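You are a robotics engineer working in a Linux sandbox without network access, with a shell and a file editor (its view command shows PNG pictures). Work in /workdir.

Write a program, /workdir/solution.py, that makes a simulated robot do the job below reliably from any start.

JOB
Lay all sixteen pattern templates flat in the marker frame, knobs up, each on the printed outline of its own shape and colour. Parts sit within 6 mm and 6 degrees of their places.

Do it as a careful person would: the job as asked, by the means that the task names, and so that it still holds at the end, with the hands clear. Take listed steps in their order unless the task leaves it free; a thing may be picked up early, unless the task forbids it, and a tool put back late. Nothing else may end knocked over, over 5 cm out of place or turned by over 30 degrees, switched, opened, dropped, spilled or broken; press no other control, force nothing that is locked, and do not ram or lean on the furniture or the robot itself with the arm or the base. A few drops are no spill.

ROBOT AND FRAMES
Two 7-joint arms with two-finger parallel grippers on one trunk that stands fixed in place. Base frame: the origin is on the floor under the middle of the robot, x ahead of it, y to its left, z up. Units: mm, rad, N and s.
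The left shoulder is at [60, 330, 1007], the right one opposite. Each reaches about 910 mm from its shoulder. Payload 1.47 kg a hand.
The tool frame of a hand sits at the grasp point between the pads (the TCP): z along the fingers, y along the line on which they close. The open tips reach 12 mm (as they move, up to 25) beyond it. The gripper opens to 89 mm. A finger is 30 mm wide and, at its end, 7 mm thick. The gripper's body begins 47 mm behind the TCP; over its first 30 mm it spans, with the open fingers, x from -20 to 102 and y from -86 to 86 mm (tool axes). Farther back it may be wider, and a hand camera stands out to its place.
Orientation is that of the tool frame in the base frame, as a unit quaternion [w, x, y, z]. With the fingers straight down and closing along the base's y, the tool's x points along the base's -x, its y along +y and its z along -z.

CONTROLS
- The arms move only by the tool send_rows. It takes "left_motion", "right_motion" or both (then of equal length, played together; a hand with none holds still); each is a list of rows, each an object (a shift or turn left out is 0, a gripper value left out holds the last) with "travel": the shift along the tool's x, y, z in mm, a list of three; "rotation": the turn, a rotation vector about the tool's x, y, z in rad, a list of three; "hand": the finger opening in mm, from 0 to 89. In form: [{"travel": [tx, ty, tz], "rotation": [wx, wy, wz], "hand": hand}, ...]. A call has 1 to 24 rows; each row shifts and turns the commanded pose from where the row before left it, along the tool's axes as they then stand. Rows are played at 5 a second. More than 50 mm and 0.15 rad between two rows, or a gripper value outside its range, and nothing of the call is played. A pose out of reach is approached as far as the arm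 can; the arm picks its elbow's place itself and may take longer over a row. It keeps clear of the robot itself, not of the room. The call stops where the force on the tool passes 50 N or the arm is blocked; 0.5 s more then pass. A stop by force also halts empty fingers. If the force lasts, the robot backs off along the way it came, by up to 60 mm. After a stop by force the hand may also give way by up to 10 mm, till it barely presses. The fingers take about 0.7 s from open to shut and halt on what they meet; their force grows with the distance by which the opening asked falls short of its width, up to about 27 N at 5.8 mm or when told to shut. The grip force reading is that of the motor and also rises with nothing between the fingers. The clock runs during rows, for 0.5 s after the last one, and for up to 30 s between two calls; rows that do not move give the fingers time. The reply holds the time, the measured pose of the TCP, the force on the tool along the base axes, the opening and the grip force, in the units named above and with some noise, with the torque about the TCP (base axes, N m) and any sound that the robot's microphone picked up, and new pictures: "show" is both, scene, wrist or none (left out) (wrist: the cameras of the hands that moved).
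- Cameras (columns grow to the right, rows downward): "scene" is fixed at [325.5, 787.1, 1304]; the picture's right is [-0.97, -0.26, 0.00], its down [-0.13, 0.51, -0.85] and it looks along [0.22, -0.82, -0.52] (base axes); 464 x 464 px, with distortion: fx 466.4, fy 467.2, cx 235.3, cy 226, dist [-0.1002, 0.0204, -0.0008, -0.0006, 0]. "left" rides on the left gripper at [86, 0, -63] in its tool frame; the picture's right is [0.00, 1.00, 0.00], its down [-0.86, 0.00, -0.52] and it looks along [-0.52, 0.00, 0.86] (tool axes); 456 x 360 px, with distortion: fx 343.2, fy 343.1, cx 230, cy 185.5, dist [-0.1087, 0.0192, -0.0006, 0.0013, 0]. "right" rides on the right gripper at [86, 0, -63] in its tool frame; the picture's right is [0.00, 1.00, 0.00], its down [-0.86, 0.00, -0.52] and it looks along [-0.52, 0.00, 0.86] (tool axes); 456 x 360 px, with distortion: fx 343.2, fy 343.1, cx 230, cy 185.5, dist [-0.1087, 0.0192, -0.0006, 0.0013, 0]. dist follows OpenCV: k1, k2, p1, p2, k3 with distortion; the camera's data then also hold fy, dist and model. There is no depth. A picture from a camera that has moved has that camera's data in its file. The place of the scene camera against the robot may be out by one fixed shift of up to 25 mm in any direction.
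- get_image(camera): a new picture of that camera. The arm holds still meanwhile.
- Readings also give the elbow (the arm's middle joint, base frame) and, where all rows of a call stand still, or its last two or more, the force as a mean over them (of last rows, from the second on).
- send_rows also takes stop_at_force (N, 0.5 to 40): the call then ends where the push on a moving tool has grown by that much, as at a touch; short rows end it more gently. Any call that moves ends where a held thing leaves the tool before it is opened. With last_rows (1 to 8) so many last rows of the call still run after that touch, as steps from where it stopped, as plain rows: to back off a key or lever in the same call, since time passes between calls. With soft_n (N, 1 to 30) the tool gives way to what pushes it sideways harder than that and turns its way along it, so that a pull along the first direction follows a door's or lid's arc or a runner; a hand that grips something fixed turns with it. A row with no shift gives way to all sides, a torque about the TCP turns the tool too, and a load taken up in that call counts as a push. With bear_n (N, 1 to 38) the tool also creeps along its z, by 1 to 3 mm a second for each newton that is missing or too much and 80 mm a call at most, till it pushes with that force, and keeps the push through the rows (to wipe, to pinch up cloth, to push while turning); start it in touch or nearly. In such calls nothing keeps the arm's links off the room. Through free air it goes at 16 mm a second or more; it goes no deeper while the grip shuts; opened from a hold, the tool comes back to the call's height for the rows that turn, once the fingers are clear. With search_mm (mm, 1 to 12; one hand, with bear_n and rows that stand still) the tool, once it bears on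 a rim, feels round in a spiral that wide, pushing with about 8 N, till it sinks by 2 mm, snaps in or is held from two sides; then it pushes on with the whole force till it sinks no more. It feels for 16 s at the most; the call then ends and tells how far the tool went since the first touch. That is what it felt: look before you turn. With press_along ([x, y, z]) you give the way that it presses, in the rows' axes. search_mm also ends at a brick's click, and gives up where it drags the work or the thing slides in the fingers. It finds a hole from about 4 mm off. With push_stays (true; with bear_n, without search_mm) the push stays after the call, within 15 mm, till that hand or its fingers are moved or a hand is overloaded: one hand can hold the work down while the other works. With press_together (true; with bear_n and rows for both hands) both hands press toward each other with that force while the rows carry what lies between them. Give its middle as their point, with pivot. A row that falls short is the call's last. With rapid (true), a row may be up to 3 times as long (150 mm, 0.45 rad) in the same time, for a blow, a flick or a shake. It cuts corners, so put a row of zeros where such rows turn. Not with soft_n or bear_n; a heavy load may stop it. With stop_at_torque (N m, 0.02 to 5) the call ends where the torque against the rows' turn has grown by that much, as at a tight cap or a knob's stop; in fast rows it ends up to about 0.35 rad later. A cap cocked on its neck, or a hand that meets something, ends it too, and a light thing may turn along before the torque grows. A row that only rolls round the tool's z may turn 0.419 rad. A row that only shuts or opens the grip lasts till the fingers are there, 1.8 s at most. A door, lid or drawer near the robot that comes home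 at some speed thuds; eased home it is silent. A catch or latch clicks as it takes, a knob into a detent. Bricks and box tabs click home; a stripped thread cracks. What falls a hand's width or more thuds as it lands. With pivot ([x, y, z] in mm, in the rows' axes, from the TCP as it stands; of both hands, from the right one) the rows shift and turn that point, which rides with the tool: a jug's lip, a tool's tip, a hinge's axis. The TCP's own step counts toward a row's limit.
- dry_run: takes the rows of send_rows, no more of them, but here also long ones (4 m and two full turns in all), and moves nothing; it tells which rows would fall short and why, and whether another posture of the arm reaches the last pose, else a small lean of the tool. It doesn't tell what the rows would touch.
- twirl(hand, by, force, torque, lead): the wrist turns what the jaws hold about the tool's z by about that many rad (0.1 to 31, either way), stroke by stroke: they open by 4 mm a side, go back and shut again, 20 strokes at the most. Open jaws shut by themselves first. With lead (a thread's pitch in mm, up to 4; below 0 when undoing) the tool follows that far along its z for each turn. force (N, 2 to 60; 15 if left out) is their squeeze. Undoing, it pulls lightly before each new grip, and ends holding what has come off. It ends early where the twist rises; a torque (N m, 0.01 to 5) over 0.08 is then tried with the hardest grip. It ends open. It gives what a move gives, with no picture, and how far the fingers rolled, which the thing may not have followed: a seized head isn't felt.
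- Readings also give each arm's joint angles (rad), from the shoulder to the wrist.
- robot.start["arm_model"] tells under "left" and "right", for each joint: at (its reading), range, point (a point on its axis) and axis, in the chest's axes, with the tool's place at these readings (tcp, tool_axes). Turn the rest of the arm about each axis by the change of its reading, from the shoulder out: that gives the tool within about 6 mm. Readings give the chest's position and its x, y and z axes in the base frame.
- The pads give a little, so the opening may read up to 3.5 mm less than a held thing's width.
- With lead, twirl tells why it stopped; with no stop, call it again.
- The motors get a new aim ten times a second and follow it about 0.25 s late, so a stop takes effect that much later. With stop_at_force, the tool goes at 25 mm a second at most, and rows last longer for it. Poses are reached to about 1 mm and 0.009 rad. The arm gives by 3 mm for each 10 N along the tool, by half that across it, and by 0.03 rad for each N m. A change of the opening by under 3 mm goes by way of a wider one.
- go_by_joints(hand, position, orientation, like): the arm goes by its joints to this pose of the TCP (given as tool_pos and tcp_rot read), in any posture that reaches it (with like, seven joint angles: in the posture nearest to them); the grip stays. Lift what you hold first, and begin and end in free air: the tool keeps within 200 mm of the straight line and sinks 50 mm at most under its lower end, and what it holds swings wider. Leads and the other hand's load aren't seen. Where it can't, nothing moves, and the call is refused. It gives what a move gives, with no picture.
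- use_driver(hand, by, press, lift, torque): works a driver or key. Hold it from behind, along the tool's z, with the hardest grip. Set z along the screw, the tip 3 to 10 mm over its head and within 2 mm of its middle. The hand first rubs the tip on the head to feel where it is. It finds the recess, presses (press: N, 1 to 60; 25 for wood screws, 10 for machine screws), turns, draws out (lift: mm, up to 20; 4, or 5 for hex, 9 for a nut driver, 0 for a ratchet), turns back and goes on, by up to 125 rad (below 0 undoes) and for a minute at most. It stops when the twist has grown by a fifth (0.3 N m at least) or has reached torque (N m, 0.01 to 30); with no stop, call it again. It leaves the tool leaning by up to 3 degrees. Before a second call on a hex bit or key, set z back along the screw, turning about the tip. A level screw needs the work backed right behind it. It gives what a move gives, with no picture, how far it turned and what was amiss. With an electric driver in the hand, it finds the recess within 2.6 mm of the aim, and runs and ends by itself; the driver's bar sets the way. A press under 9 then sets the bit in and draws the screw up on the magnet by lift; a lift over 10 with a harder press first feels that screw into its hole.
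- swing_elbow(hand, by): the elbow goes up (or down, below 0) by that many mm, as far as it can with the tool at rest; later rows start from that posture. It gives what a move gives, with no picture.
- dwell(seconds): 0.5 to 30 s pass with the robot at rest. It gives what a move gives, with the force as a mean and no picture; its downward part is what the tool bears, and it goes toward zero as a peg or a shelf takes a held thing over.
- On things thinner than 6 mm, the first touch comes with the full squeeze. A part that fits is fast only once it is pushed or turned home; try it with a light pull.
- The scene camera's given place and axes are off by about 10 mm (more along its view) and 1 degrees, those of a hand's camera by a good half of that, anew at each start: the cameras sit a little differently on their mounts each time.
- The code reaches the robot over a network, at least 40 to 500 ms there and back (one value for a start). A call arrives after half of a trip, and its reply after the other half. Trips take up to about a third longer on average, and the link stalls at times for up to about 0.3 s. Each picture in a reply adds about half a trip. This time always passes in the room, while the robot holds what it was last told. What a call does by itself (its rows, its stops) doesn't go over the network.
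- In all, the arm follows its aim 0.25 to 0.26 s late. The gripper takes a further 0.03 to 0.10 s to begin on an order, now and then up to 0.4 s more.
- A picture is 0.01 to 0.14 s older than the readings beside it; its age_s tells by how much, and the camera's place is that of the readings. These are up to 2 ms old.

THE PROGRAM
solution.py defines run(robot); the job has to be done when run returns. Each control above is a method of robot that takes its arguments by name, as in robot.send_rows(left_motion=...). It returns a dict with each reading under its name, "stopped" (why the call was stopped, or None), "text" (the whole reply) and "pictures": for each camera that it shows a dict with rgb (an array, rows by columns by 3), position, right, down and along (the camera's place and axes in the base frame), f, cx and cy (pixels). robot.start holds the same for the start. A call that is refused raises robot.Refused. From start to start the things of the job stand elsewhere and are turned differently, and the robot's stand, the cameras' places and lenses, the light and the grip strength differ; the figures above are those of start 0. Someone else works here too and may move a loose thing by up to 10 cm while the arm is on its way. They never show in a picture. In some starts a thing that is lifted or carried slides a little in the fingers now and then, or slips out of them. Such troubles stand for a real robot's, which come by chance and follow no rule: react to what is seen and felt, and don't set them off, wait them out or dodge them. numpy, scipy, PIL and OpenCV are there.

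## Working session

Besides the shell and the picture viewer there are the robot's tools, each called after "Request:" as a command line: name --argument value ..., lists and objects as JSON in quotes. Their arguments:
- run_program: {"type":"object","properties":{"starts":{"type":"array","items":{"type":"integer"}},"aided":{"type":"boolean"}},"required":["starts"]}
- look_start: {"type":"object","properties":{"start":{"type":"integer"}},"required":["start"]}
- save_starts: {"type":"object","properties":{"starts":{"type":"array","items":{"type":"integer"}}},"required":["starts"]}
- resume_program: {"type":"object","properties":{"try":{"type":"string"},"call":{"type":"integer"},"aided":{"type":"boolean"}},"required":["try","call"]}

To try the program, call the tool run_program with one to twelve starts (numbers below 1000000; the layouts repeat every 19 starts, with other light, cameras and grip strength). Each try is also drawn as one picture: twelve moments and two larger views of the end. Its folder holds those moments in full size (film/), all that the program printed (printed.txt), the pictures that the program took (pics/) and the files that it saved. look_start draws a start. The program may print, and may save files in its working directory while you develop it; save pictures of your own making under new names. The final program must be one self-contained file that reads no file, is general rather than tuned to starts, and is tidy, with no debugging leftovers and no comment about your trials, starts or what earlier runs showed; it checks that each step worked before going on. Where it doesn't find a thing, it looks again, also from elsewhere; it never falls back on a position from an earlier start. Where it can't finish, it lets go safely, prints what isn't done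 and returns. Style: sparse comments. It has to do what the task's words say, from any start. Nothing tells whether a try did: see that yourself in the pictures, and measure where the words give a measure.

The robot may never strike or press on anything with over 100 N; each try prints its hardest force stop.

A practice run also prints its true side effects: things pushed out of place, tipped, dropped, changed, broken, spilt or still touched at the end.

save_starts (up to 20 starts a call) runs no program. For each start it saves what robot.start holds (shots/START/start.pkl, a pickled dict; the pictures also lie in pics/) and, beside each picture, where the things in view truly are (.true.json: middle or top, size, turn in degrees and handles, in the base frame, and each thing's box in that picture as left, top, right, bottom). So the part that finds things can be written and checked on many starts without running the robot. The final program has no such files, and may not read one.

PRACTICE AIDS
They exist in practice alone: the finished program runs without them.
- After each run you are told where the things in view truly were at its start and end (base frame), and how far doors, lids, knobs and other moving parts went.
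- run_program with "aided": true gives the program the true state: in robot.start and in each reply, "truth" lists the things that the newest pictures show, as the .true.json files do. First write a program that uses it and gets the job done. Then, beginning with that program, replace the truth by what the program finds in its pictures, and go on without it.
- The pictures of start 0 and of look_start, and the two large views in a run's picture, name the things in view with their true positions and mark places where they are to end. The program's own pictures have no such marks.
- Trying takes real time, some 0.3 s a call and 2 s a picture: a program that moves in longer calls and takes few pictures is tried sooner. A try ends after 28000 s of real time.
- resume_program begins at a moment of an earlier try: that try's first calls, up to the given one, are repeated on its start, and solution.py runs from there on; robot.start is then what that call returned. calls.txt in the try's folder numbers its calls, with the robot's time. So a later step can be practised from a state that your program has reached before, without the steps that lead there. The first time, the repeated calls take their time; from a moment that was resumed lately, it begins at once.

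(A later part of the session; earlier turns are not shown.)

```bash
cd /workdir && cat src/p1_geom.py src/p2_vision.py
```

```text
"""Lays the sixteen pattern templates on their printed outlines in the marker frame."""
import cv2
import numpy as np
from scipy.ndimage import gaussian_filter1d
from scipy.optimize import least_squares
from scipy.spatial.transform import Rotation

UP = np.array([0.0, 0.0, 1.0])


# ---------------------------------------------------------------- poses

def pose(p=(0, 0, 0), rot=(0, 0, 0)):
    T = np.eye(4)
    T[:3, :3] = Rotation.from_rotvec(rot).as_matrix() if np.ndim(rot) == 1 else rot
    T[:3, 3] = p
    return T


def level(p, yaw):
    return pose(p, UP * yaw)


def inv(T):
    return pose(-T[:3, :3].T @ T[:3, 3], T[:3, :3].T)


def shifted(T, by):
    T = T.copy()
    T[..., :3, 3] += by
    return T


def apply(T, points):
    return points @ T[:3, :3].T + T[:3, 3]


def rotvec(R):
    return Rotation.from_matrix(R[..., :3, :3]).as_rotvec()


def yaw_of(T):
    return np.arctan2(T[1, 0] - T[0, 1], T[0, 0] + T[1, 1])


def tilt_of(T):
    return np.arccos(np.clip(T[2, 2], -1, 1))


def wrap(angle):
    return (angle + np.pi) % (2 * np.pi) - np.pi


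def unit(v):
    return v / np.maximum(np.linalg.norm(v, axis=-1, keepdims=True), 1e-9)


def raised(points, z):
    return np.concatenate([points, np.broadcast_to(z, points.shape[:-1])[..., None]], -1)


def tool_turn(azimuth, lean):
    """Fingers down, leaning toward the azimuth; with lean > 0 the camera is on the high side."""
    c, s = np.cos(lean), np.sin(lean)
    return level((0, 0, 0), azimuth)[:3, :3] @ np.array([[c, 0, s], [0, -1, 0], [s, 0, -c]])


# ---------------------------------------------------------------- the kit

PLATE, HEIGHT, KNOB = 5.0, 23.0, 7.0
BEVEL, CHAMFER = 0.17, 1.4
FRAME_INNER, FRAME_OUTER = np.array([150.5, 105.5]), np.array([162.5, 117.5])
FRAME_BASE, FRAME_RIM = 8.0, 5.0
BOARD_HALF, BOARD_THICK = np.array([170.0, 440.0]), 12.0


def rectangle(x0, y0, x1, y1):
    return np.array([(x0, y0), (x1, y0), (x1, y1), (x0, y1)], float)


def rounded(w, h, r):
    a = np.linspace(0, np.pi / 2, 6)
    right = np.stack([w - r + r * np.cos(a), h - r + r * np.sin(a)], 1)
    return np.vstack([[(0, 0), (w, 0)], right, right[::-1] * (-1, 1) + (w, 0)])


def pointed(w, h, tip):
    return [(tip, 0), (w - tip, 0), (w, h / 2), (w - tip, h), (tip, h), (0, h / 2)]


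def normals(outline):
    e = unit(np.roll(outline, -1, 0) - outline)
    return np.stack([e[:, 1], -e[:, 0]], 1)


def inset(outline, by):
    n = normals(outline)
    m = np.roll(n, 1, 0)
    return outline - by * (n + m) / (1 + (n * m).sum(1))[:, None]


def edge_points(outline, spacing, margin):
    points, outward = [], []
    for a, b, n in zip(outline, np.roll(outline, -1, 0), normals(outline)):
        length = np.linalg.norm(b - a)
        count = int((length - 2 * margin) / spacing) + 1
        for t in np.linspace(margin, length - margin, count) if count > 1 else [length / 2]:
            points.append(a + (b - a) * t / length)
            outward.append(n)
    return np.array(points), np.array(outward)


class Solid:
    """An upright convex prism at a pose."""

    def __init__(self, outline, low, high, T, colour=None):
        n = normals(outline)
        faces = np.vstack([raised(n, 0.0), UP, -UP])
        self.faces = faces @ T[:3, :3].T
        self.offsets = np.r_[(n * outline).sum(1), high, -low] + self.faces @ T[:3, 3]
        self.corners = apply(T, np.vstack([raised(outline, low), raised(outline, high)]))
        self.low, self.high = self.corners.min(0), self.corners.max(0)
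        self.colour = colour

    def distance(self, points):
        return (points @ self.faces.T - self.offsets).max(-1)

    def crossed(self, points, eye, margin, begin=0.0):
        depth = self.offsets + margin - points @ self.faces.T
        rate = (eye - points) @ self.faces.T
        t = depth / np.where(abs(rate) < 1e-9, 1e-9, rate)
        enter = np.where(rate < -1e-9, t, -np.inf).max(1)
        leave = np.where(rate < -1e-9, np.inf, t).min(1)
        return np.maximum(enter, begin) < np.minimum(leave, 1.0)


RING = np.stack([np.cos(np.arange(16) * np.pi / 8), np.sin(np.arange(16) * np.pi / 8)], 1)


class Shape:
    """A template's outline about its knob, which stands on the centroid."""

    def __init__(self, name, cell, symmetric=False):
        cell = np.array(cell, float)
        m = cv2.moments(cell.astype(np.float32))
        self.centroid = np.array([m["m10"], m["m01"]]) / m["m00"]
        self.name, self.colour, self.area = name, name.split()[0], m["m00"]
        self.outline = inset(cell, 0.5) - self.centroid
        self.turns = (0.0, np.pi) if symmetric else (0.0,)
        self.points, self.outward = edge_points(self.outline, 3.0, 2.0)
        self.rim = np.vstack([self.outline, self.points])
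        self.radius = np.linalg.norm(self.outline, axis=1).max()

    def solids(self, T):
        return [Solid(self.outline, 0, PLATE, T, self.colour), Solid(RING * KNOB, PLATE, HEIGHT, T)]


SHAPES = {s.name: s for s in [
    Shape("orange back", rounded(110, 90, 24)),
    Shape("orange front", rounded(110, 60, 24)),
    Shape("orange zip facing", rectangle(0, 0, 110, 30), True),
    Shape("orange band", pointed(110, 30, 11), True),
    Shape("orange gusset", [(0, 0), (60, 0), (40, 90), (0, 90)]),
    Shape("orange flap", [(0, 0), (100, 0), (84, 45), (16, 45)]),
    Shape("orange tab", [(0, 0), (36, 0), (36, 25.5), (26, 37.5), (10, 37.5), (0, 25.5)]),
    Shape("teal back", rounded(90, 72, 20)),
    Shape("teal front", rounded(90, 48, 20)),
    Shape("teal zip facing", rectangle(0, 0, 90, 26), True),
    Shape("teal band", pointed(90, 26, 11), True),
    Shape("teal gusset", [(0, 0), (38, 0), (26, 75), (0, 75)]),
    Shape("teal flap", [(0, 0), (90, 0), (76, 38), (14, 38)]),
]}


class Slot:
    """A printed outline in the frame's axes, and how far its template is packed toward the rim."""

    def __init__(self, name, corner, degrees, pack):
        self.shape = SHAPES[name]
        self.T = level((*corner, 0), np.radians(degrees)) @ pose((*self.shape.centroid, 0))
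        self.outline = apply(self.T, raised(self.shape.outline, 0.0))[:, :2]
        self.pack = np.array(pack, float)


# In laying order. Packing outward gathers the 1 mm gaps round the last piece of each column.
SLOTS = [
    Slot("orange back", (-40, 105), 180, (-1, 1)),
    Slot("orange band", (-150, -105), 0, (-1, -1)),
    Slot("orange zip facing", (-150, -75), 0, (-1, -2)),
    Slot("orange front", (-150, -45), 0, (-1, 0)),
    Slot("orange gusset", (150, 105), 180, (1, 1)),
    Slot("orange gusset", (50, 15), 0, (2, 1)),
    Slot("orange tab", (114, -105), 0, (1, -1)),
    Slot("orange tab", (150, -30), 180, (1, -1.5)),
    Slot("teal gusset", (114, -30), 180, (1.7, -1)),
    Slot("teal gusset", (50, -105), 0, (2, -1)),
    Slot("orange flap", (150, 15), 180, (1, 0)),
    Slot("teal zip facing", (-40, 79), 0, (0, 1)),
    Slot("teal band", (-40, -105), 0, (0, -1)),
    Slot("teal flap", (50, -41), 180, (0, -2)),
    Slot("teal back", (-40, 7), 0, (0, 2)),
    Slot("teal front", (50, 7), 180, (0, 0)),
]


def rim_solids(T):
    (a, b), (c, d) = FRAME_INNER, FRAME_OUTER
    bars = [(-c, -d, -a, d), (a, -d, c, d), (-c, -d, c, -b), (-c, b, c, d)]
    return [Solid(rectangle(*bar), -FRAME_BASE, FRAME_RIM, T) for bar in bars]


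# ---------------------------------------------------------------- the gripper

FINGERTIP = 25.3
CAMERA = pose((86, 0, -63), np.array([[0, -0.8556, -0.5176], [1, 0, 0], [0, -0.5176, 0.8556]]))


def finger_solids(tool, gap):
    solids = []
    for side in (1, -1):
        for x, thick, low, high in ((15, 7, -25, FINGERTIP), (15, 13, -25, 13), (14, 24, -50, -12)):
            y0, y1 = sorted((side * gap / 2, side * (gap / 2 + thick)))
            drop = (gap - 10) ** 2 / 470
            solids.append(Solid(rectangle(-x, y0, x, y1), low - drop, high - drop, tool))
    return solids


# ---------------------------------------------------------------- pictures

class View:
    """An undistorted hand-camera picture and the camera's pose."""

    PAD = 14

    def __init__(self, picture, tool, gap):
        self.tool, self.gap = tool, gap
        self.axes = Rotation.from_matrix(
            np.column_stack([picture["right"], picture["down"], picture["along"]])).as_matrix()
        self.f = picture["f"]
        self.centre = np.array([picture["cx"], picture["cy"]]) + self.PAD
        lens = np.array([[self.f, 0, picture["cx"]], [0, picture.get("fy", self.f), picture["cy"]], [0, 0, 1]])
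        ideal = np.array([[self.f, 0, self.centre[0]], [0, self.f, self.centre[1]], [0, 0, 1]])
        h, w = picture["rgb"].shape[:2]
        u, v = cv2.initUndistortRectifyMap(lens, np.array(picture.get("dist", np.zeros(5)), float), None, ideal,
                                           (w + 2 * self.PAD, h + 2 * self.PAD), cv2.CV_32FC1)
        self.raw = cv2.remap(picture["rgb"], u, v, cv2.INTER_CUBIC, borderMode=cv2.BORDER_REPLICATE)
        self.inside = ((u > 1) & (u < w - 2) & (v > 1) & (v < h - 2)).astype(np.uint8)
        self.inside[[0, -1]] = self.inside[:, [0, -1]] = 0
        self.calibrate(pose(CAMERA[:3, :3].T @ CAMERA[:3, 3]), np.ones(3))

    def calibrate(self, mount, gains):
        self.place(pose(self.tool[:3, 3], self.axes) @ mount)
        self.gains = gains.astype(np.float32)
        fingers = self.cover(finger_solids(self.tool, self.gap))
        self.clear = cv2.erode(self.inside & ~fingers, np.ones((7, 7), np.uint8)) > 0

    def place(self, T):
        self.T, self.back, self.eye = T, inv(T), T[:3, 3]

    @property
    def rgb(self):
        return self.raw * self.gains

    def project(self, points):
        X = apply(self.back, points)
        return self.centre + self.f * X[..., :2] / np.maximum(X[..., 2:], 1.0)

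    def rays(self, pixels):
        return raised((pixels - self.centre) / self.f, 1.0) @ self.T[:3, :3].T

    def on_plane(self, pixels, z):
        d = self.rays(pixels)
        return self.eye + d * ((z - self.eye[2]) / np.minimum(d[..., 2], -1e-3))[..., None]

    def scale(self, points):
        """Millimetres to a pixel at these points."""
        return np.median(np.linalg.norm(points - self.eye, axis=-1)) / self.f

    def sees(self, points):
        u, v = np.rint(self.project(points)).astype(int).T
        h, w = self.clear.shape
        return self.clear[np.clip(v, 0, h - 1), np.clip(u, 0, w - 1)]

    def cover(self, solids):
        mask = np.zeros(self.inside.shape, np.uint8)
        for solid in solids:
            pixels = np.clip(self.project(solid.corners), -2000, 2000)
            cv2.fillConvexPoly(mask, cv2.convexHull(np.rint(pixels * 8).astype(np.int32)), 1, shift=3)
        return mask

    def sample(self, pixels):
        pixels = pixels.astype(np.float32)
        return cv2.remap(self.raw, pixels[..., 0], pixels[..., 1], cv2.INTER_LINEAR) * self.gains

    def visible(self, points, solids, margin, colour=None):
        """Points in sight; plates of the given colour spoil them from behind too."""
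        ok = self.sees(points)
        for solid in solids:
            if ok.any():
                begin = -1.0 if colour and solid.colour == colour else 0.0
                ok[ok] = ~solid.crossed(points[ok], self.eye, margin, begin)
        return ok


def tint(rgb, colour):
    r, g, b = np.moveaxis(rgb, -1, 0)
    return (1.3 * r - 1.95 * g + 0.65 * b if colour == "orange" else b - r) / (r + g + b + 30)


def coloured(rgb):
    return np.maximum(tint(rgb, "orange"), tint(rgb, "teal")) > 0.05


def brightness(rgb):
    return np.log(rgb.max(-1) + 10)


def disc(radius):
    size = 2 * int(round(radius)) + 1
    return cv2.getStructuringElement(cv2.MORPH_ELLIPSE, (size, size))


def colour_mask(view, colour):
    rgb = cv2.GaussianBlur(view.rgb, (0, 0), 0.7)
    chroma = tint(rgb, colour) * (rgb.sum(-1) + 30)
    return (tint(rgb, colour) > 0.065) & (chroma > np.maximum(0.42 * cv2.dilate(chroma, disc(3)), 14)) & view.clear


# ---------------------------------------------------------------- edge measurements

class Marks:
    """Points of a model, each with the picture line on which it was found."""

    def __init__(self, view, points=np.zeros((0, 3)), normal=np.zeros((0, 2)), pixel=np.zeros((0, 2)),
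                 sigma=np.zeros(0), tried=0, reach=2):
        self.view, self.points, self.normal = view, points, normal
        self.pixel, self.sigma, self.tried = pixel, sigma, tried
        self.reach = np.full(len(points), reach)

    def residual(self, T):
        return ((self.view.project(apply(T, self.points)) - self.pixel) * self.normal).sum(1)

    def jacobian(self, T):
        C = self.view.back @ T
        X = apply(C, self.points)
        g = np.c_[self.normal, -(self.normal * X[:, :2]).sum(1) / X[:, 2]] * (self.view.f / X[:, 2:])
        g = g @ C[:3, :3]
        return np.hstack([g, np.cross(self.points, g)])


def picture_normals(view, T, points, along, outward):
    pixel = view.project(apply(T, points))
    t = unit(view.project(apply(T, points + 0.1 * along)) - pixel)
    n = np.stack([-t[:, 1], t[:, 0]], 1)
    out = view.project(apply(T, points + 0.1 * outward)) - pixel
    return pixel, n * np.where((n * out).sum(1) < 0, -1, 1)[:, None]


def inner_share(colours, firmness):
    """How much of each profile's first colour its pixels hold; unless firm, a dark seam holds none."""
    light = (colours / 100) ** 2.2
    weight = np.sqrt(firmness * (light[:, [0, -1]] ** 2).sum(2).max(1) + 1e-12)
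    light = np.concatenate([light, np.broadcast_to(weight[:, None, None], light.shape[:2] + (1,))], 2)
    inner, outer = light[:, 0], unit(light[:, -1])
    own = inner - outer * (inner * outer).sum(1)[:, None]
    return np.clip((light * own[:, None]).sum(2) / ((own ** 2).sum(1)[:, None] + 1e-12), 0, 1)


def find_steps(view, T, points, along, outward, sigma, feature, least, reach, firmness=100.0, width=0.0):
    """Finds where a feature falls by at least so much on the way out across each point's edge."""
    if not len(points):
        return Marks(view)
    reach = max(2, round(reach / view.scale(apply(T, points))))
    pixel, n = picture_normals(view, T, points, along, outward)
    side = np.stack([-n[:, 1], n[:, 0]], 1)[:, None] * 0.7

    def profile(t):
        line = pixel[:, None] + n[:, None] * t[..., None]
        return (view.sample(line - side) + view.sample(line + side)) / 2

    steps = 2 * reach + int(np.max(width))
    t = np.arange(-steps - 5, steps + 6) / 2
    windows = np.lib.stride_tricks.sliding_window_view(feature(profile(t[None])), 11, axis=1)
    fall = windows @ np.array([1, 2, 3, 3, 2, 0, -2, -3, -3, -2, -1]) / 11
    t, width = t[5:-5], np.broadcast_to(width, len(points))
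    off = abs(t) / (reach + width[:, None] / 2)
    best = (fall * np.exp(-0.3 * off ** 2) * (off < 1.01)).argmax(1)
    each = np.arange(len(best))
    ok = (fall[each, best] > least) & (abs(t[best]) < reach + width / 2 - 0.25)
    at, half = t[best], 2 + 0.6 * width
    for _ in range(2):
        colours = profile(at[:, None] + half[:, None] * np.linspace(-1, 1, 13))
        at = at + ((inner_share(colours, firmness).sum(1) - 0.5) / 6 - 1) * half
    ok &= (np.linalg.norm(colours[:, 0] - colours[:, -1], axis=1) > 12) & (abs(at - t[best]) < 1.8 + width)
    return Marks(view, points[ok], n[ok], (pixel + n * at[:, None])[ok], sigma[ok], len(points), reach)


def flat_directions(outward):
    return raised(np.stack([-outward[:, 1], outward[:, 0]], 1), 0.0), raised(outward, 0.0)


def plate_marks(view, T, shape, solids, reach):
    eye = apply(inv(T), view.eye)
    facing = ((eye[:2] - shape.points) * shape.outward).sum(1)
    distance = np.linalg.norm(eye - raised(shape.points, 0.0), axis=1)
    # Depending on the light, a side face in view passes for the plate or for its shadow.
    width = np.maximum(facing, 0) * PLATE * view.f / distance ** 2
    points = raised(shape.points - BEVEL * shape.outward, np.where(facing > 0, PLATE / 2, PLATE * (eye[2] > 0)))
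    ok = view.visible(apply(T, points), solids + shape.solids(T)[1:], 3 * distance.mean() / view.f, shape.colour)
    along, outward = flat_directions(shape.outward[ok])
    return find_steps(view, T, points[ok], along, outward, 0.35 + 0.4 * width[ok], lambda c: tint(c, shape.colour),
                      0.03, reach, 0.003, width[ok])


def shadow_marks(view, T, shape, solids, reach):
    """Where a template lies on another of its colour, its edge shows only by the shadow round it."""
    points = raised(shape.points - BEVEL * shape.outward, PLATE)
    placed = apply(T, points)
    ok = np.zeros(len(points), bool)
    for solid in solids:
        if solid.colour == shape.colour:
            over = placed[:, 2] - solid.high[2]
            ok |= (over > 3.5) & (over < 12) & solid.crossed(placed, view.eye, -1.0, -1.0)
    ok[ok] = view.visible(placed[ok], solids + shape.solids(T)[1:], 1.5)
    along, outward = flat_directions(shape.outward[ok])
    return find_steps(view, T, points[ok], along, outward, np.full(ok.sum(), 0.7), brightness, 0.06, reach)


def knob_marks(view, T, solids, reach):
    eye = apply(inv(T), view.eye)
    facing = ((eye[:2] - RING * KNOB) * RING).sum(1) > 0
    points = raised(RING * KNOB, np.where(facing, PLATE, HEIGHT - CHAMFER))
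    along, outward = flat_directions(RING)
    away = np.linalg.norm(eye[:2])
    if away > 0.25 * eye[2]:
        angles = np.arctan2(eye[1], eye[0]) + np.arccos(KNOB / away) * np.repeat([1, -1], 4)
        sides = np.stack([np.cos(angles), np.sin(angles)], 1)
        points = np.vstack([points, raised(sides * KNOB, np.tile(np.linspace(PLATE + 2, HEIGHT - 3, 4), 2))])
        along, outward = np.vstack([along, np.tile(UP, (8, 1))]), np.vstack([outward, raised(sides, 0.0)])
    ok = view.visible(apply(T, points), solids, 1.0)
    return find_steps(view, T, points[ok], along[ok], outward[ok], np.full(ok.sum(), 0.6),
                      lambda c: -brightness(c), 0.22, reach)


def piece_marks(view, T, shape, solids, reach):
    if not view.sees(apply(T, raised(shape.rim, PLATE))).any():
        return [Marks(view)]
    solids = [s for s in solids if (s.low[:2] < T[:2, 3] + 130).all() and (s.high[:2] > T[:2, 3] - 130).all()]
    return [plate_marks(view, T, shape, solids, reach), shadow_marks(view, T, shape, solids, reach),
            knob_marks(view, T, solids + shape.solids(T)[:1] * int(T[2, 2] < 0.5), reach)]


class Print:
    """The dark lines printed on the frame's floor, as brightness profiles across them."""

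    ACROSS = np.arange(-20, 21) * 0.15

    def __init__(self):
        sheet = np.full((2300, 3200), 190, np.uint8)
        points, outward = [], []
        for slot in SLOTS:
            for by, shade in ((0.0, 60), (0.8, 170)):
                cv2.fillPoly(sheet, [np.rint((inset(slot.outline, by) + (160, 115)) * 160).astype(np.int32)],
                             shade, shift=4)
            p, n = edge_points(inset(slot.outline, 0.4), 4.0, 3.0)
            keep = (abs(p) < FRAME_INNER - 3.5).all(1)
            points.append(p[keep])
            outward.append(n[keep])
        self.points, self.outward = np.vstack(points), np.vstack(outward)
        grid = ((self.points[:, None] + self.outward[:, None] * self.ACROSS[:, None] + (160, 115)) * 10)
        grid = grid.astype(np.float32)
        self.profiles = cv2.remap(sheet, grid[..., 0], grid[..., 1], cv2.INTER_LINEAR).astype(float)
        self.trend = np.linalg.qr(np.stack([np.ones(41), self.ACROSS], 1))[0]

    def marks(self, view, T, solids, reach):
        points = raised(self.points, 0.0)
        ok = view.visible(apply(T, points), solids, 2.5)
        if not ok.any():
            return Marks(view)
        points, (along, outward) = points[ok], flat_directions(self.outward[ok])
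        scale = view.scale(apply(T, points))
        reach = max(2.0, reach / scale)
        steps = int(reach * scale / 0.15) + 2
        line = points[:, None] + outward[:, None] * (np.arange(-20 - steps, 21 + steps) * 0.15)[:, None]
        seen = sum(view.sample(view.project(apply(T, line + along[:, None] * s))).mean(-1) for s in (-1.2, 0, 1.2))
        extra = max(reach / 4 - 0.5, 0.01) * scale
        seen = gaussian_filter1d(seen, extra / 0.15, axis=1, mode="nearest")
        model = gaussian_filter1d(self.profiles[ok], np.hypot(0.85 * scale, extra) / 0.15, axis=1, mode="nearest")
        model = unit(model - model @ self.trend @ self.trend.T)
        windows = np.lib.stride_tricks.sliding_window_view(seen, 41, axis=1)
        windows = windows - windows @ self.trend @ self.trend.T
        match = np.einsum("nkt,nt->nk", windows, model) / (np.linalg.norm(windows, axis=2) + 3)
        best = match.argmax(1)
        k, i = np.clip(best, 1, 2 * steps - 1), np.arange(len(best))
        a, b, c = match[i, k - 1], match[i, k], match[i, k + 1]
        offset = (k - steps + 0.5 * (a - c) / np.minimum(a - 2 * b + c, -1e-9)) * 0.15
        good = (k == best) & (b > 0.75)
        _, n = picture_normals(view, T, points, along, outward)
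        pixel = view.project(apply(T, points + outward * offset[:, None]))
        return Marks(view, points[good], n[good], pixel[good], np.full(good.sum(), 0.25), len(points), reach)


PRINT = Print()
RIM_POINTS, RIM_OUTWARD = edge_points(rectangle(*-FRAME_OUTER, *FRAME_OUTER), 6.0, 4.0)


def rim_marks(view, T, solids, reach):
    points = raised(RIM_POINTS, FRAME_RIM)
    ok = ((apply(inv(T), view.eye)[:2] - RIM_POINTS) * RIM_OUTWARD).sum(1) < 0
    ok &= view.visible(apply(T, points), solids, 1.5)
    along, outward = flat_directions(RIM_OUTWARD[ok])
    return find_steps(view, T, points[ok], along, outward, np.full(ok.sum(), 0.8), brightness, 0.2, reach)


class Fit:
    """Moves a pose onto what is measured. The prior's spread is given along its own or other axes."""

    def __init__(self, T, measure, spread, reaches, prior=None, axes=np.eye(3)):
        prior = T if prior is None else prior
        weigh = np.kron(np.eye(2), axes.T) / np.array(spread, float)[:, None]
        stiff = weigh.T @ weigh
        for reach in reaches:
            marks = measure(T, reach)
            sigma = np.concatenate([m.sigma for m in marks])
            for width in np.concatenate([m.reach for m in marks]) / np.array([[1.5], [2.5], [4], [4]]):
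                r = np.concatenate([m.residual(T) for m in marks])
                J = np.vstack([m.jacobian(T) for m in marks])
                w = 1 / sigma ** 2 / (1 + (r / np.maximum(width, 1.3 * sigma)) ** 2) ** 2
                off = inv(prior) @ T
                self.information = J.T @ (J * w[:, None]) + stiff
                step = np.linalg.solve(self.information, -J.T @ (w * r) - stiff @ np.r_[off[:3, 3], rotvec(off)])
                T = T @ pose(step[:3], step[3:])
        self.T, self.marks = T, marks
        self.found, self.tried = self.count(marks)
        self.share = self.found / max(self.tried, 1)
        self.error = np.sqrt(np.diag(np.linalg.inv(self.information)))

    def count(self, marks):
        return (sum(int((abs(m.residual(self.T)) < 0.4 + 1.3 * m.sigma).sum()) for m in marks),
                sum(m.tried for m in marks))

    def share_in(self, view):
        found, tried = self.count([m for m in self.marks if m.view is view])
        return found / (tried + 1)


# ---------------------------------------------------------------- maps of the table

class Map:
    """Pictures laid on a level plane; rows run along x, columns along y."""

    def __init__(self, views, z, cell, low=(200, -760), high=(1020, 660)):
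        self.low, self.cell = np.array(low, float), cell
        x, y = np.meshgrid(np.arange(low[0], high[0], cell), np.arange(low[1], high[1], cell), indexing="ij")
        points = raised(np.stack([x, y], -1), z)
        total, weight = np.zeros(x.shape + (3,), np.float32), np.zeros(x.shape, np.float32)
        for view in views:
            steep = unit(view.eye - points)[..., 2]
            w = view.sees(points.reshape(-1, 3)).reshape(x.shape) * steep ** 12
            total += view.sample(view.project(points)) * w[..., None]
            weight += w
        self.known = weight > 1e-4
        self.rgb = total / np.maximum(weight, 1e-9)[..., None]

    def draw(self, polygons, yaw, half):
        size = 2 * int(half / self.cell) + 1
        image = np.zeros((size, size), np.float32)
        for outline, value in polygons:
            p = apply(level((0, 0, 0), yaw), raised(outline, 0.0))[:, 1::-1] / self.cell + size // 2
            cv2.fillPoly(image, [np.rint(p * 8).astype(np.int32)], float(value), shift=3)
        return image

    def match(self, layers, yaws, half):
        """Best score, place and turn for (picture, polygons) pairs, by their summed product."""
        best = (-np.inf, None, None)
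        for yaw in yaws:
            score = sum(cv2.filter2D((picture * self.known).astype(np.float32), -1, self.draw(polygons, yaw, half),
                                     borderType=cv2.BORDER_CONSTANT) for picture, polygons in layers)
            at = np.unravel_index(score.argmax(), score.shape)
            if score[at] > best[0]:
                best = (score[at], self.low + np.array(at) * self.cell, yaw)
        return best[0] * self.cell ** 2, best[1], best[2]


def greenness(rgb):
    r, g, b = np.moveaxis(rgb, -1, 0)
    return np.minimum(g - r, 1.3 * (g - b)) / (r + g + b + 20)


def mat_shade(views):
    """The colour of the dark grey mat, which fills much of any wide view."""
    pixels = np.vstack([v.raw[v.clear][::7] for v in views]).astype(float)
    total = pixels.sum(1)
    dull = pixels[(np.ptp(pixels, axis=1) < 0.07 * total + 3) & (total > 110) & (total < 330)]
    return np.median(dull, 0)


def spot_frame(chart, yaws):
    warm = chart.rgb @ (3.5, -2, -1.5) / (chart.rgb.sum(-1) + 20)
    lit = np.clip(brightness(chart.rgb) - np.log(95), -0.25, 0.25) * 4
    hue = np.clip((warm - 0.12) / 0.15, -1, 1) * (lit > 0)
    outer = rectangle(*-FRAME_OUTER, *FRAME_OUTER)
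    cells = [(slot.outline, 1 if slot.shape.colour == "orange" else -1.5) for slot in SLOTS]
    return chart.match([(hue, cells), (lit, [(inset(outer, -15), -0.7), (outer, 0.35)])], yaws, 225)


def spot_wall(chart, beyond):
    """The line where the green table top ends at the light wall: x = a + b y."""
    green = cv2.GaussianBlur(np.clip(greenness(chart.rgb), -0.02, 0.06), (0, 0), 0.8)
    plain = chart.known & ~coloured(chart.rgb)
    light = plain & (chart.rgb.mean(-1) > 90) & (green < 0.02)
    behind = np.roll(light, -12, 0) & np.roll(light, -22, 0)
    fall = (np.roll(green, 3, 0) - np.roll(green, -3, 0)) * (np.roll(plain, 3, 0) & np.roll(plain, -3, 0) & behind)
    fall[:int((beyond - chart.low[0]) / chart.cell)] = 0
    y = chart.low[1] + np.arange(fall.shape[1]) * chart.cell
    rows, columns = np.indices(fall.shape, np.float32)
    best = (-np.inf, None, None)
    for slope in np.linspace(-0.1, 0.1, 81):
        score = cv2.remap(fall, columns, rows + np.float32(slope * y / chart.cell), cv2.INTER_LINEAR).sum(1)
        if score.max() > best[0]:
            best = (score.max(), chart.low[0] + score.argmax() * chart.cell, slope)
    return best[0] * chart.cell, best[1], best[2]


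def spot_board(chart, yaws):
    green = np.clip((greenness(chart.rgb) - 0.02) / 0.015, -1, 1)
    mat = np.where(green < 0, -green * (chart.rgb.max(-1) < 110), -green) * ~coloured(chart.rgb)
    outline = rectangle(*-BOARD_HALF, *BOARD_HALF)
    return chart.match([(mat, [(inset(outline, -20), -1), (outline, 1), (inset(outline, 20), 0)])], yaws, 480)


# ---------------------------------------------------------------- the frame

def fit_frame(views, T, solids, spread, reaches, laid=()):
    """Fits the printed lines, the rim and the templates laid in it, given as (shape, pose in the frame)."""
    def measure(at, reach):
        own = [shape.solids(at @ place) for shape, place in laid]
        hiding = solids + rim_solids(at)
        marks = [PRINT.marks(view, at, hiding + sum(own, []), reach) for view in views]
        marks += [rim_marks(view, at, solids + sum(own, []), reach) for view in views]
        for i, (shape, place) in enumerate(laid):
            others = hiding + sum(own[:i] + own[i + 1:], [])
            for view in views:
                for m in piece_marks(view, at @ place, shape, others, reach):
                    m.points, m.sigma = apply(place, m.points), 2 * m.sigma
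                    marks.append(m)
        return marks
    return Fit(T, measure, spread, reaches)


def fit_mounts(groups, frame):
    """The frame's pose and each camera's mount from fits of the frame in groups of pictures."""
    def unpack(x):
        return (level(frame[:3, 3] + x[:3], yaw_of(frame) + x[3] / 200),
                [pose(CAMERA[:3, :3].T @ CAMERA[:3, 3] + m[:3], m[3:] / 200) for m in x[4:].reshape(-1, 6)])

    def residuals(x):
        T, mounts = unpack(x)
        parts = []
        for fits, mount in zip(groups, mounts):
            for fit in fits:
                lines = fit.marks[0]
                lines.view.place(pose(lines.view.tool[:3, 3], lines.view.axes) @ mount)
                parts.append(lines.residual(T))
        return np.concatenate(parts + [x[4:] / 10])

    result = least_squares(residuals, np.zeros(4 + 6 * len(groups)), loss="soft_l1", f_scale=0.5, diff_step=None)
    return (*unpack(result.x), np.percentile(abs(result.fun), 80))
```

```bash
cd /workdir && cat src/p2b_detect.py src/p3_motion.py
```

```text
# ---------------------------------------------------------------- finding templates

class Piece:
    """A template, the pictures that show it where it is now, and the slot it is seated in."""

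    def __init__(self, shape, T, views=()):
        self.shape, self.T, self.views = shape, T, list(views)
        self.slot, self.failures = None, 0

    def solids(self):
        return self.shape.solids(self.T)


def solids_of(pieces):
    return [solid for piece in pieces for solid in piece.solids()]


class Patches:
    """A picture's patches of one colour: the knobs on them and the distance from their borders."""

    def __init__(self, view, colour, z):
        self.view = view
        mask = colour_mask(view, colour).astype(np.uint8)
        size = np.clip(KNOB / view.scale(view.on_plane(view.centre, z)), 4, 16)
        light = brightness(view.rgb)
        spot = cv2.GaussianBlur(light, (0, 0), 1.5 * size) - cv2.GaussianBlur(light, (0, 0), 0.6 * size)
        peaks = (spot == cv2.dilate(spot, disc(size))) & (spot > 0.17) & view.clear & (mask == 0)
        peaks &= cv2.GaussianBlur(mask.astype(np.float32), (0, 0), 1.3 * size) > 0.3
        self.knobs, self.spot = np.argwhere(peaks)[:, ::-1].astype(float), spot
        self.strengths = spot[peaks]
        mask = cv2.morphologyEx(mask, cv2.MORPH_OPEN, disc(1))
        outer = cv2.findContours(mask, cv2.RETR_EXTERNAL, cv2.CHAIN_APPROX_SIMPLE)[0]
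        cv2.drawContours(mask, outer, -1, 1, -1)
        near = cv2.dilate(peaks.astype(np.uint8), disc(2.5 * size)) > 0
        knob = cv2.morphologyEx((near & (light < np.log(62))).astype(np.uint8), cv2.MORPH_OPEN, disc(size / 2))
        clear = view.clear & (cv2.dilate(knob, disc(2)) == 0)
        seams = cv2.Canny((cv2.GaussianBlur(light, (0, 0), 0.8) * 45).astype(np.uint8), 6, 12, L2gradient=True) > 0
        border = (mask > cv2.erode(mask, disc(1))) | (seams & (cv2.erode(mask, disc(3)) > 0))
        border &= cv2.erode(clear.astype(np.uint8), disc(2)) > 0
        self.border = border
        distance = cv2.distanceTransform((~border).astype(np.uint8), cv2.DIST_L2, 3)
        self.distance = np.where(clear, np.where(mask > 0, -distance, distance), np.nan).astype(np.float32)

    def at(self, picture, points):
        u, v = np.rint(self.view.project(points)).astype(int).T
        return picture[np.clip(v, 0, picture.shape[0] - 1), np.clip(u, 0, picture.shape[1] - 1)]

    def darkness(self, points):
        return np.where(self.view.sees(points), np.minimum(self.at(self.spot, points), 0.6), 0.1)

    def misfit(self, points):
        """How far (mm, capped) points of an outline lie off the border; a neighbour may continue the patch."""
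        flat = points.reshape(-1, 3)
        d = self.at(self.distance, flat) * self.view.scale(flat[:50])
        return np.where(d < 0, np.minimum(-d, 5), np.minimum(d, 8)).reshape(points.shape[:-1])


def outline_misfit(shape, poses, patches):
    points = raised(shape.rim[::max(1, len(shape.rim) // 36)], PLATE - 1)
    points = points @ poses[:, :3, :3].transpose(0, 2, 1) + poses[:, None, :3, 3]
    misfit = np.array([p.misfit(points) for p in patches])
    misfit = (np.nansum(misfit, 2) + 3.0 * 3) / (np.isfinite(misfit).sum(2) + 3)
    return np.average(np.sort(misfit, 0), 0, 0.55 ** np.arange(len(patches)))


def fit_piece(shape, T, views, solids, spread, reaches, **options):
    def measure(at, reach):
        return [m for view in views for m in piece_marks(view, at, shape, solids, reach)]
    return Fit(T, measure, spread, reaches, **options)


def best_views(views, point, count):
    """The pictures that show a place's surroundings best."""
    around = point + raised(np.vstack([RING[::2] * 18, RING[::2] * 50]), 0.0)
    merit = [view.sees(around).mean() ** 2 * view.sees(point[None])[0] * unit(view.eye - point)[2] ** 2
             / np.linalg.norm(view.eye - point) for view in views]
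    return [views[i] for i in np.argsort(merit)[::-1][:count] if merit[i] > 0]


TILTS = [np.zeros(3)] + [raised(d * angle, 0.0) for angle, step in ((0.3, 2), (0.6, 2)) for d in RING[::step]]
TURNS = np.array([pose(rot=tilt) @ level((0, 0, 0), yaw) @ pose((0, 0, -(PLATE + HEIGHT) / 2))
                  for tilt in TILTS for yaw in np.radians(np.arange(0, 360, 8))])


def knob_places(view, pixel, near, table):
    """Where along its ray a dark spot may be, the likeliest first."""
    heights = np.arange(8, 57, 6)
    points = np.array([view.on_plane(pixel, table + height) for height in heights])
    return points[np.argsort(0.002 * abs(heights - 22) - sum(p.darkness(points) for p in near))[:4]]


def identify(knobs, colour, near, solids):
    """The template that fits the patches best with its knob at one of these places, and its misfit."""
    views, guesses = [p.view for p in near], []
    for shape in SHAPES.values():
        if shape.colour == colour:
            poses = np.concatenate([shifted(TURNS, knob) for knob in knobs])
            misfit = outline_misfit(shape, poses, near) + 0.6 * np.arccos(np.clip(poses[:, 2, 2], -1, 1))
            for _ in range(3):
                best = poses[misfit.argmin()]
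                guesses.append((misfit.min(), shape, best))
                alike = np.cos(yaw_of(best) - np.arctan2(poses[:, 1, 0] - poses[:, 0, 1], poses[:, 0, 0] + poses[:, 1, 1]))
                misfit[(alike > 0.85) & (poses[:, :3, 2] @ best[:3, 2] > 0.9)] = 99
    guesses.sort(key=lambda guess: guess[0])
    found = []
    for misfit, shape, T in guesses[:7]:
        if misfit < min(guesses[0][0] + 0.9, 4.0):
            fit = fit_piece(shape, T, views, solids, (8, 8, 6, 0.3, 0.3, 0.3), (7, 4, 2, 1))
            found.append((outline_misfit(shape, fit.T[None], near)[0] + 3 * (1 - fit.share), Piece(shape, fit.T, views), fit))
    return min(found, key=lambda f: f[0], default=(99, None, None))


def find_pieces(views, known, solids, table, wanted):
    """Templates in the pictures beside the known ones; wanted tells whether a place is of interest."""
    patches = {view: {colour: Patches(view, colour, table + 26) for colour in ("orange", "teal")} for view in views}
    knobs = [(unit(view.rays(pixel))[2] - 0.5 * strength, view, pixel, colour)
             for view in views for colour, p in patches[view].items() for pixel, strength in zip(p.knobs, p.strengths)]
    found, failed = [], []
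    for _, view, pixel, colour in sorted(knobs, key=lambda knob: knob[0]):
        place = view.on_plane(pixel, table + 24)
        close = [p for p in known + found if np.linalg.norm(p.T[:2, 3] - place[:2]) < 130]
        at = int(pixel[1]), int(pixel[0])
        if view.cover([Solid(RING * (KNOB + 4), 0, HEIGHT + 2, p.T) for p in close])[at] or not wanted(place):
            continue
        near = [patches[v][colour] for v in best_views(views, place, 4) or [view]]
        places = knob_places(view, pixel, near, table)
        beneath = [p for p in close if p.shape.colour == colour
                   and view.cover([Solid(inset(p.shape.outline, -5), -2, PLATE + 2, p.T)])[at]]
        if beneath and (min(apply(inv(p.T), places[0])[2] for p in beneath) < PLATE + 7
                        or sum(p.darkness(places[:1])[0] > 0.17 for p in near) < 2):
            continue
        if sum(np.linalg.norm(place - other) < 12 for other in failed) < 3:
            misfit, piece, fit = identify(places, colour, near, solids + solids_of(known + found))
            if misfit < 2.6:
                piece.misfit, piece.fit = misfit, fit
                found.append(piece)
            else:
                failed.append(place)
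                log("   unknown", places[0], colour, misfit, piece and piece.shape.name, len(beneath))
    return found


def painted(piece):
    """Whether some picture shows the template's colour all over its plate."""
    points = apply(piece.T, raised(piece.shape.points - 4 * piece.shape.outward, PLATE))
    for view in piece.views:
        seen = points[view.visible(points, piece.solids()[1:], 2.0)]
        if len(seen) > 8 and (tint(view.sample(view.project(seen)[None]), piece.shape.colour) > 0.065).mean() > 0.8:
            return True
    return False


# ---------------------------------------------------------------- room for the hand

def block_points(xs, ys, zs):
    return np.stack(np.meshgrid(xs, ys, zs), -1).reshape(-1, 3).astype(float)


BODY_POINTS = np.vstack([
    block_points([-22, 0, 22], [-52, -26, 0, 26, 52], [-47]),
    block_points([-31, 31], [-52, 0, 52], [-90]),
    block_points([-61], [-24, 0, 24], [-88, -128]),
    block_points([74], [-14, -5, 5, 14], [-74, -98]),
    block_points([84, 94], [-14, -5, 5, 14], [-58]),
    block_points([104], [-14, -5, 5, 14], [-66, -86]),
    raised(RING[::2] * 43, -160.0), raised(RING[::2] * 43, -290.0)])


def finger_points(gap):
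    h = gap / 2
    one = np.vstack([block_points(np.linspace(-15, 15, 7), [h, h + 7], [FINGERTIP]),
                     block_points([-15, 15], [h, h + 7], [19]),
                     block_points(np.linspace(-15, 15, 7), [h, h + 13], [13]),
                     block_points([-15, -5, 5, 15], [h + 13], [2]),
                     block_points([-15, 15], [h + 26], [-14]),
                     block_points([-12, 12], [h + 46], [-55])])
    return np.vstack([one, one * (1, -1, 1)])


class Room:
    """The wall, the table top and the things on it."""

    def __init__(self, wall, table, solids):
        self.wall, self.table, self.solids = wall, table, solids
        self.top = max([table] + [solid.high[2] for solid in solids])

    def to_wall(self, points):
        return self.wall[0] + self.wall[1] * points[..., 1] - points[..., 0]

    def clearance(self, poses, points):
        """For each pose, how far (30 at most) the points that ride on it stay off everything."""
        P = points @ poses[:, :3, :3].transpose(0, 2, 1) + poses[:, None, :3, 3]
        d = np.minimum(np.minimum(self.to_wall(P), P[..., 2] - self.table), 30.0)
        low, high = P.min((0, 1)), P.max((0, 1))
        for solid in self.solids:
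            if (solid.low - 30 < high).all() and (solid.high + 30 > low).all():
                near = ((P > solid.low - 30) & (P < solid.high + 30)).all(-1)
                d[near] = np.minimum(d[near], solid.distance(P[near]))
        return d.min(1)

    def slack(self, tools, gap):
        """Room left beyond the margins, which are narrow for the fingers."""
        tools = np.reshape(tools, (-1, 4, 4))
        return np.minimum(4 * (self.clearance(tools, finger_points(gap)) - 0.5),
                          self.clearance(tools, BODY_POINTS) - 4)


def between(A, B, step=40.0, turn=0.13):
    """Poses from A (left out) to B."""
    spin = rotvec(B[:3, :3] @ A[:3, :3].T)
    shift = B[:3, 3] - A[:3, 3]
    count = max(1, int(np.ceil(max(np.linalg.norm(shift) / step, np.linalg.norm(spin) / turn))))
    return [pose(A[:3, 3] + shift * t, pose(rot=spin * t)[:3, :3] @ A[:3, :3])
            for t in np.arange(1, count + 1) / count]


# ---------------------------------------------------------------- the arms

class Retry(Exception):
    """A step did not work; the job looks again and plans anew."""


class Kinematics:
    def __init__(self, start, name):
        model = start["arm_model"][name]
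        chest = pose(start["chest position"], Rotation.from_matrix(np.array(start["chest axes"]).T).as_matrix())
        self.at, self.range = np.array(model["at"]), np.array(model["range"])
        self.points = apply(chest, np.array(model["point"]))
        self.axes = unit(np.array(model["axis"]) @ chest[:3, :3].T)
        self.tool = chest @ pose(model["tcp"], Rotation.from_matrix(np.array(model["tool_axes"]).T).as_matrix())
        self.shoulder = self.points[0]

    def forward(self, q):
        """Tool poses and Jacobians for rows of joint angles."""
        R, t = np.tile(np.eye(3), (len(q), 1, 1)), np.zeros((len(q), 3))
        points, axes = [], []
        for point, axis, angle in zip(self.points, self.axes, (q - self.at).T):
            points.append(R @ point + t)
            axes.append(R @ axis)
            R = R @ Rotation.from_rotvec(angle[:, None] * axis).as_matrix()
            t = points[-1] - R @ point
        T = np.tile(np.eye(4), (len(q), 1, 1))
        T[:, :3, :3], T[:, :3, 3] = R @ self.tool[:3, :3], R @ self.tool[:3, 3] + t
        points, axes = np.stack(points, 1), np.stack(axes, 1)
        return T, np.concatenate([np.cross(axes, T[:, None, :3, 3] - points) / 300, axes], 2)

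    def track(self, q, tools, steps, free):
        for _ in range(steps):
            T, J = self.forward(q)
            error = np.hstack([(tools[:, :3, 3] - T[:, :3, 3]) / 300,
                               rotvec(tools[:, :3, :3] @ T[:, :3, :3].transpose(0, 2, 1))])
            J = J * np.array(free)[:, None]
            step = (J @ np.linalg.solve(J.transpose(0, 2, 1) @ J + 1e-3 * np.eye(6), error[..., None]))[..., 0]
            q = q + step / np.maximum(1, abs(step).max(1) / 0.4)[:, None]
        return q, np.linalg.norm(error, axis=1)

    def ease(self, q, error):
        """How far (rad) a posture is from a joint's end, a stretched arm or a straight wrist."""
        ends = np.minimum(q - self.range[:, 0], self.range[:, 1] - q).min(1)
        ease = np.minimum.reduce([ends - 0.1, q[:, 3] - 0.72, q[:, 5] - 0.2])
        return np.where(error < 0.005, ease, -1.0)

    def solve(self, tools):
        """Elbow-up postures for tool poses, and their ease."""
        tools = np.reshape(tools, (-1, 4, 4))
        wrist = tools[:, :3, 3] - 247 * tools[:, :3, 2] - self.shoulder
        q = np.tile([0, 0.4, 0, 1.7, 0, 1.0, 0], (len(tools), 1))
        q[:, 0] = np.arctan2(wrist[:, 1], wrist[:, 0]) * np.sign(self.axes[0, 2])
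        T, J = self.forward(q)
        x = tools[:, :3, 0]
        q[:, 6] = np.arctan2((np.cross(T[:, :3, 0], x) * J[:, 6, 3:]).sum(1), (T[:, :3, 0] * x).sum(1))
        q, error = self.track(q, tools, 11, [1, 1, 0, 1, 1, 1, 1])
        q[:, 6] = wrap(q[:, 6])
        return q, self.ease(q, error)


class Arm:
    def __init__(self, robot, name):
        self.robot, self.name = robot, name
        self.side = 1 if name == "left" else -1
        self.kinematics = Kinematics(robot.start, name)
        self.mount, self.gains = pose(CAMERA[:3, :3].T @ CAMERA[:3, 3]), np.ones(3)
        self.read(robot.start)
        self.aim = self.tool
        self.home = pose((300, 470 * self.side, 1000), tool_turn(0.5 * self.side, 0))

    def read(self, reply):
        w, x, y, z = reply[self.name + "_tcp_rot"]
        self.tool = pose(reply[self.name + "_tool_pos"], Rotation.from_quat([x, y, z, w]).as_matrix())
        self.q = np.array(reply[self.name + "_joint angles"])
        self.gap = reply[self.name + "_finger_gap"]
        self.force = np.array(reply.get(self.name + "_mean force", reply[self.name + "_wrist_force"]))
        self.torque = np.array(reply[self.name + "_wrist_torque"])
        self.reply = reply

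    def holds(self):
        return 10.5 < self.gap < 17

    def view(self):
        view = View(self.reply["pictures"][self.name], self.tool, self.gap)
        view.arm = self
        view.calibrate(self.mount, self.gains)
        return view

    def look(self):
        self.send([self.aim], show="wrist")
        return self.view()

    def rows(self, path):
        rows, last = [], self.aim
        for tool in path:
            step, last = inv(last) @ tool, tool
            rows.append({"travel": step[:3, 3].tolist(), "rotation": rotvec(step).tolist()})
        return rows

    def send(self, path, gap=None, **options):
        """Plays a path; tells whether it ran to its end."""
        for first in range(0, len(path), 24):
            part = path[first:first + 24]
            rows = self.rows(part)
            if gap is not None:
                rows[0]["hand"] = float(gap)
            self.read(self.robot.send_rows(**{self.name + "_motion": rows}, **options))
            if any("out of reach" in key for key in self.reply):
                self.aim = self.tool
                raise Retry("the arm fell short")
            if self.reply["stopped"]:
                self.aim = self.tool
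                return False
            self.aim = part[-1]
        return True

    def move(self, *tools, gap=None, **options):
        """Through free air, coming gently to rest."""
        path = [self.aim] + [T for A, B in zip((self.aim,) + tools, tools) for T in between(A, B)]
        if not self.send(path[1:-1] + between(path[-2], path[-1], 14.0, 0.06) + [path[-1]], gap, **options):
            raise Retry(self.reply["stopped"])

    def feel(self, tool, force=3.0, step=4.0):
        """A slow move that ends at a touch; tells whether it arrived."""
        return self.send(between(self.aim, tool, step, 0.008 * step) + [tool], stop_at_force=force)

    def trim(self, tool, within=0.45):
        """Takes out what the readings show to be left of a move."""
        for _ in range(3):
            shift, spin = tool[:3, 3] - self.tool[:3, 3], rotvec(tool[:3, :3] @ self.tool[:3, :3].T)
            if np.linalg.norm(shift[:2]) < within and abs(shift[2]) < 2 * within and abs(spin).max() < 0.013 * within:
                break
            self.aim = self.tool
            self.move(tool)

    def grip(self, gap, **options):
        self.send([self.aim] * 3, gap, **options)

    def can_play(self, path):
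        picked = np.unique(np.rint(np.linspace(0, len(path) - 1, 24)).astype(int))
        reply = self.robot.dry_run(**{self.name + "_motion": self.rows([path[i] for i in picked])})
        return "short" not in reply["text"]

    def swing(self, tool, q):
        x, y, z, w = Rotation.from_matrix(tool[:3, :3]).as_quat().tolist()
        try:
            self.read(self.robot.go_by_joints(hand=self.name, position=tool[:3, 3].tolist(),
                                              orientation=[w, x, y, z], like=q.tolist()))
        except self.robot.Refused:
            return False
        if self.reply["stopped"] or np.linalg.norm(self.tool[:3, 3] - tool[:3, 3]) > 8:
            self.aim = self.tool
            raise Retry("a swing of the arm ended early")
        self.aim = tool
        return True

    def joint_ways(self, start, end):
        """Postures from one tool pose to another: in one swing, and in stages that keep to the line between."""
        q, ease = self.kinematics.solve(end)
        here, error = self.kinematics.track(self.q[None], start[None], 8, np.ones(7))
        if ease[0] > -0.25 and error[0] < 0.02:
            yield np.vstack([here, q])
            t = np.linspace(0, 1, 5)[:, None]
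            stages = here + (q - here) * t
            tools = self.kinematics.forward(stages)[0]
            tools[:, :3, 3] = start[:3, 3] + (end - start)[:3, 3] * t
            yield self.kinematics.track(stages, tools, 8, np.ones(7))[0]

    def travel(self, tool, room, load=None):
        """To a pose in the elbow-up posture, drawing up and back from the wall as far as is needed."""
        points = np.vstack([BODY_POINTS, finger_points(self.gap)] + ([] if load is None else [load]))

        def drawn_back(T, height, distance=-np.inf):
            p = T[:3, 3]
            return shifted(T, (min(0, room.to_wall(p) - distance), 0, max(0, room.table + height - p[2])))

        for height, distance in ((120, 0), (140, 110), (160, 170), (200, 230), (260, 300)):
            start, end = drawn_back(self.aim, height, distance), drawn_back(tool, height, distance)
            for way in self.joint_ways(start, end):
                sweep = np.vstack([np.linspace(a, b, 25) for a, b in zip(way, way[1:])])
                if room.clearance(self.kinematics.forward(sweep)[0], points).min() < 30:
                    continue
                if np.linalg.norm(start[:3, 3] - self.aim[:3, 3]) > 1:
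                    self.move(drawn_back(self.aim, 120), start)
                if all(self.swing(T, q) for T, q in zip([*self.kinematics.forward(way)[0][1:-1], end], way[1:])):
                    if np.linalg.norm(tool[:3, 3] - end[:3, 3]) > 1:
                        self.move(drawn_back(tool, 120), tool)
                    return
        raise Retry("no free way for the arm")

    def carry(self, tool, room, load, then):
        """Takes a load low over everything to a pose, from which a further one must be in reach."""
        points = np.vstack([BODY_POINTS, finger_points(self.gap), load])
        q = self.kinematics.solve(tool)[0][0]
        shift = tool[:3, 3] - self.aim[:3, 3]
        t = np.linspace(0, 1, 2 + int(max(np.linalg.norm(shift) / 35, abs(q - self.q).max() / 0.09)))[:, None]
        path = self.kinematics.forward(self.q + (q - self.q) * t)[0]
        path[0], path[-1] = self.aim, tool
        path[:, :3, 3] = self.aim[:3, 3] + shift * t
        P = points @ path[:, :3, :3].transpose(0, 2, 1) + path[:, None, :3, 3]
        path[:, 0, 3] -= np.maximum(0, 20 - room.to_wall(P).min(1))
        path[:, 2, 3] += np.maximum(0, room.top + 9 - P[..., 2].min(1))
        if self.can_play([*path, tool, then]):
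            self.move(*path, tool)
        else:
            self.travel(tool, room, load)
```

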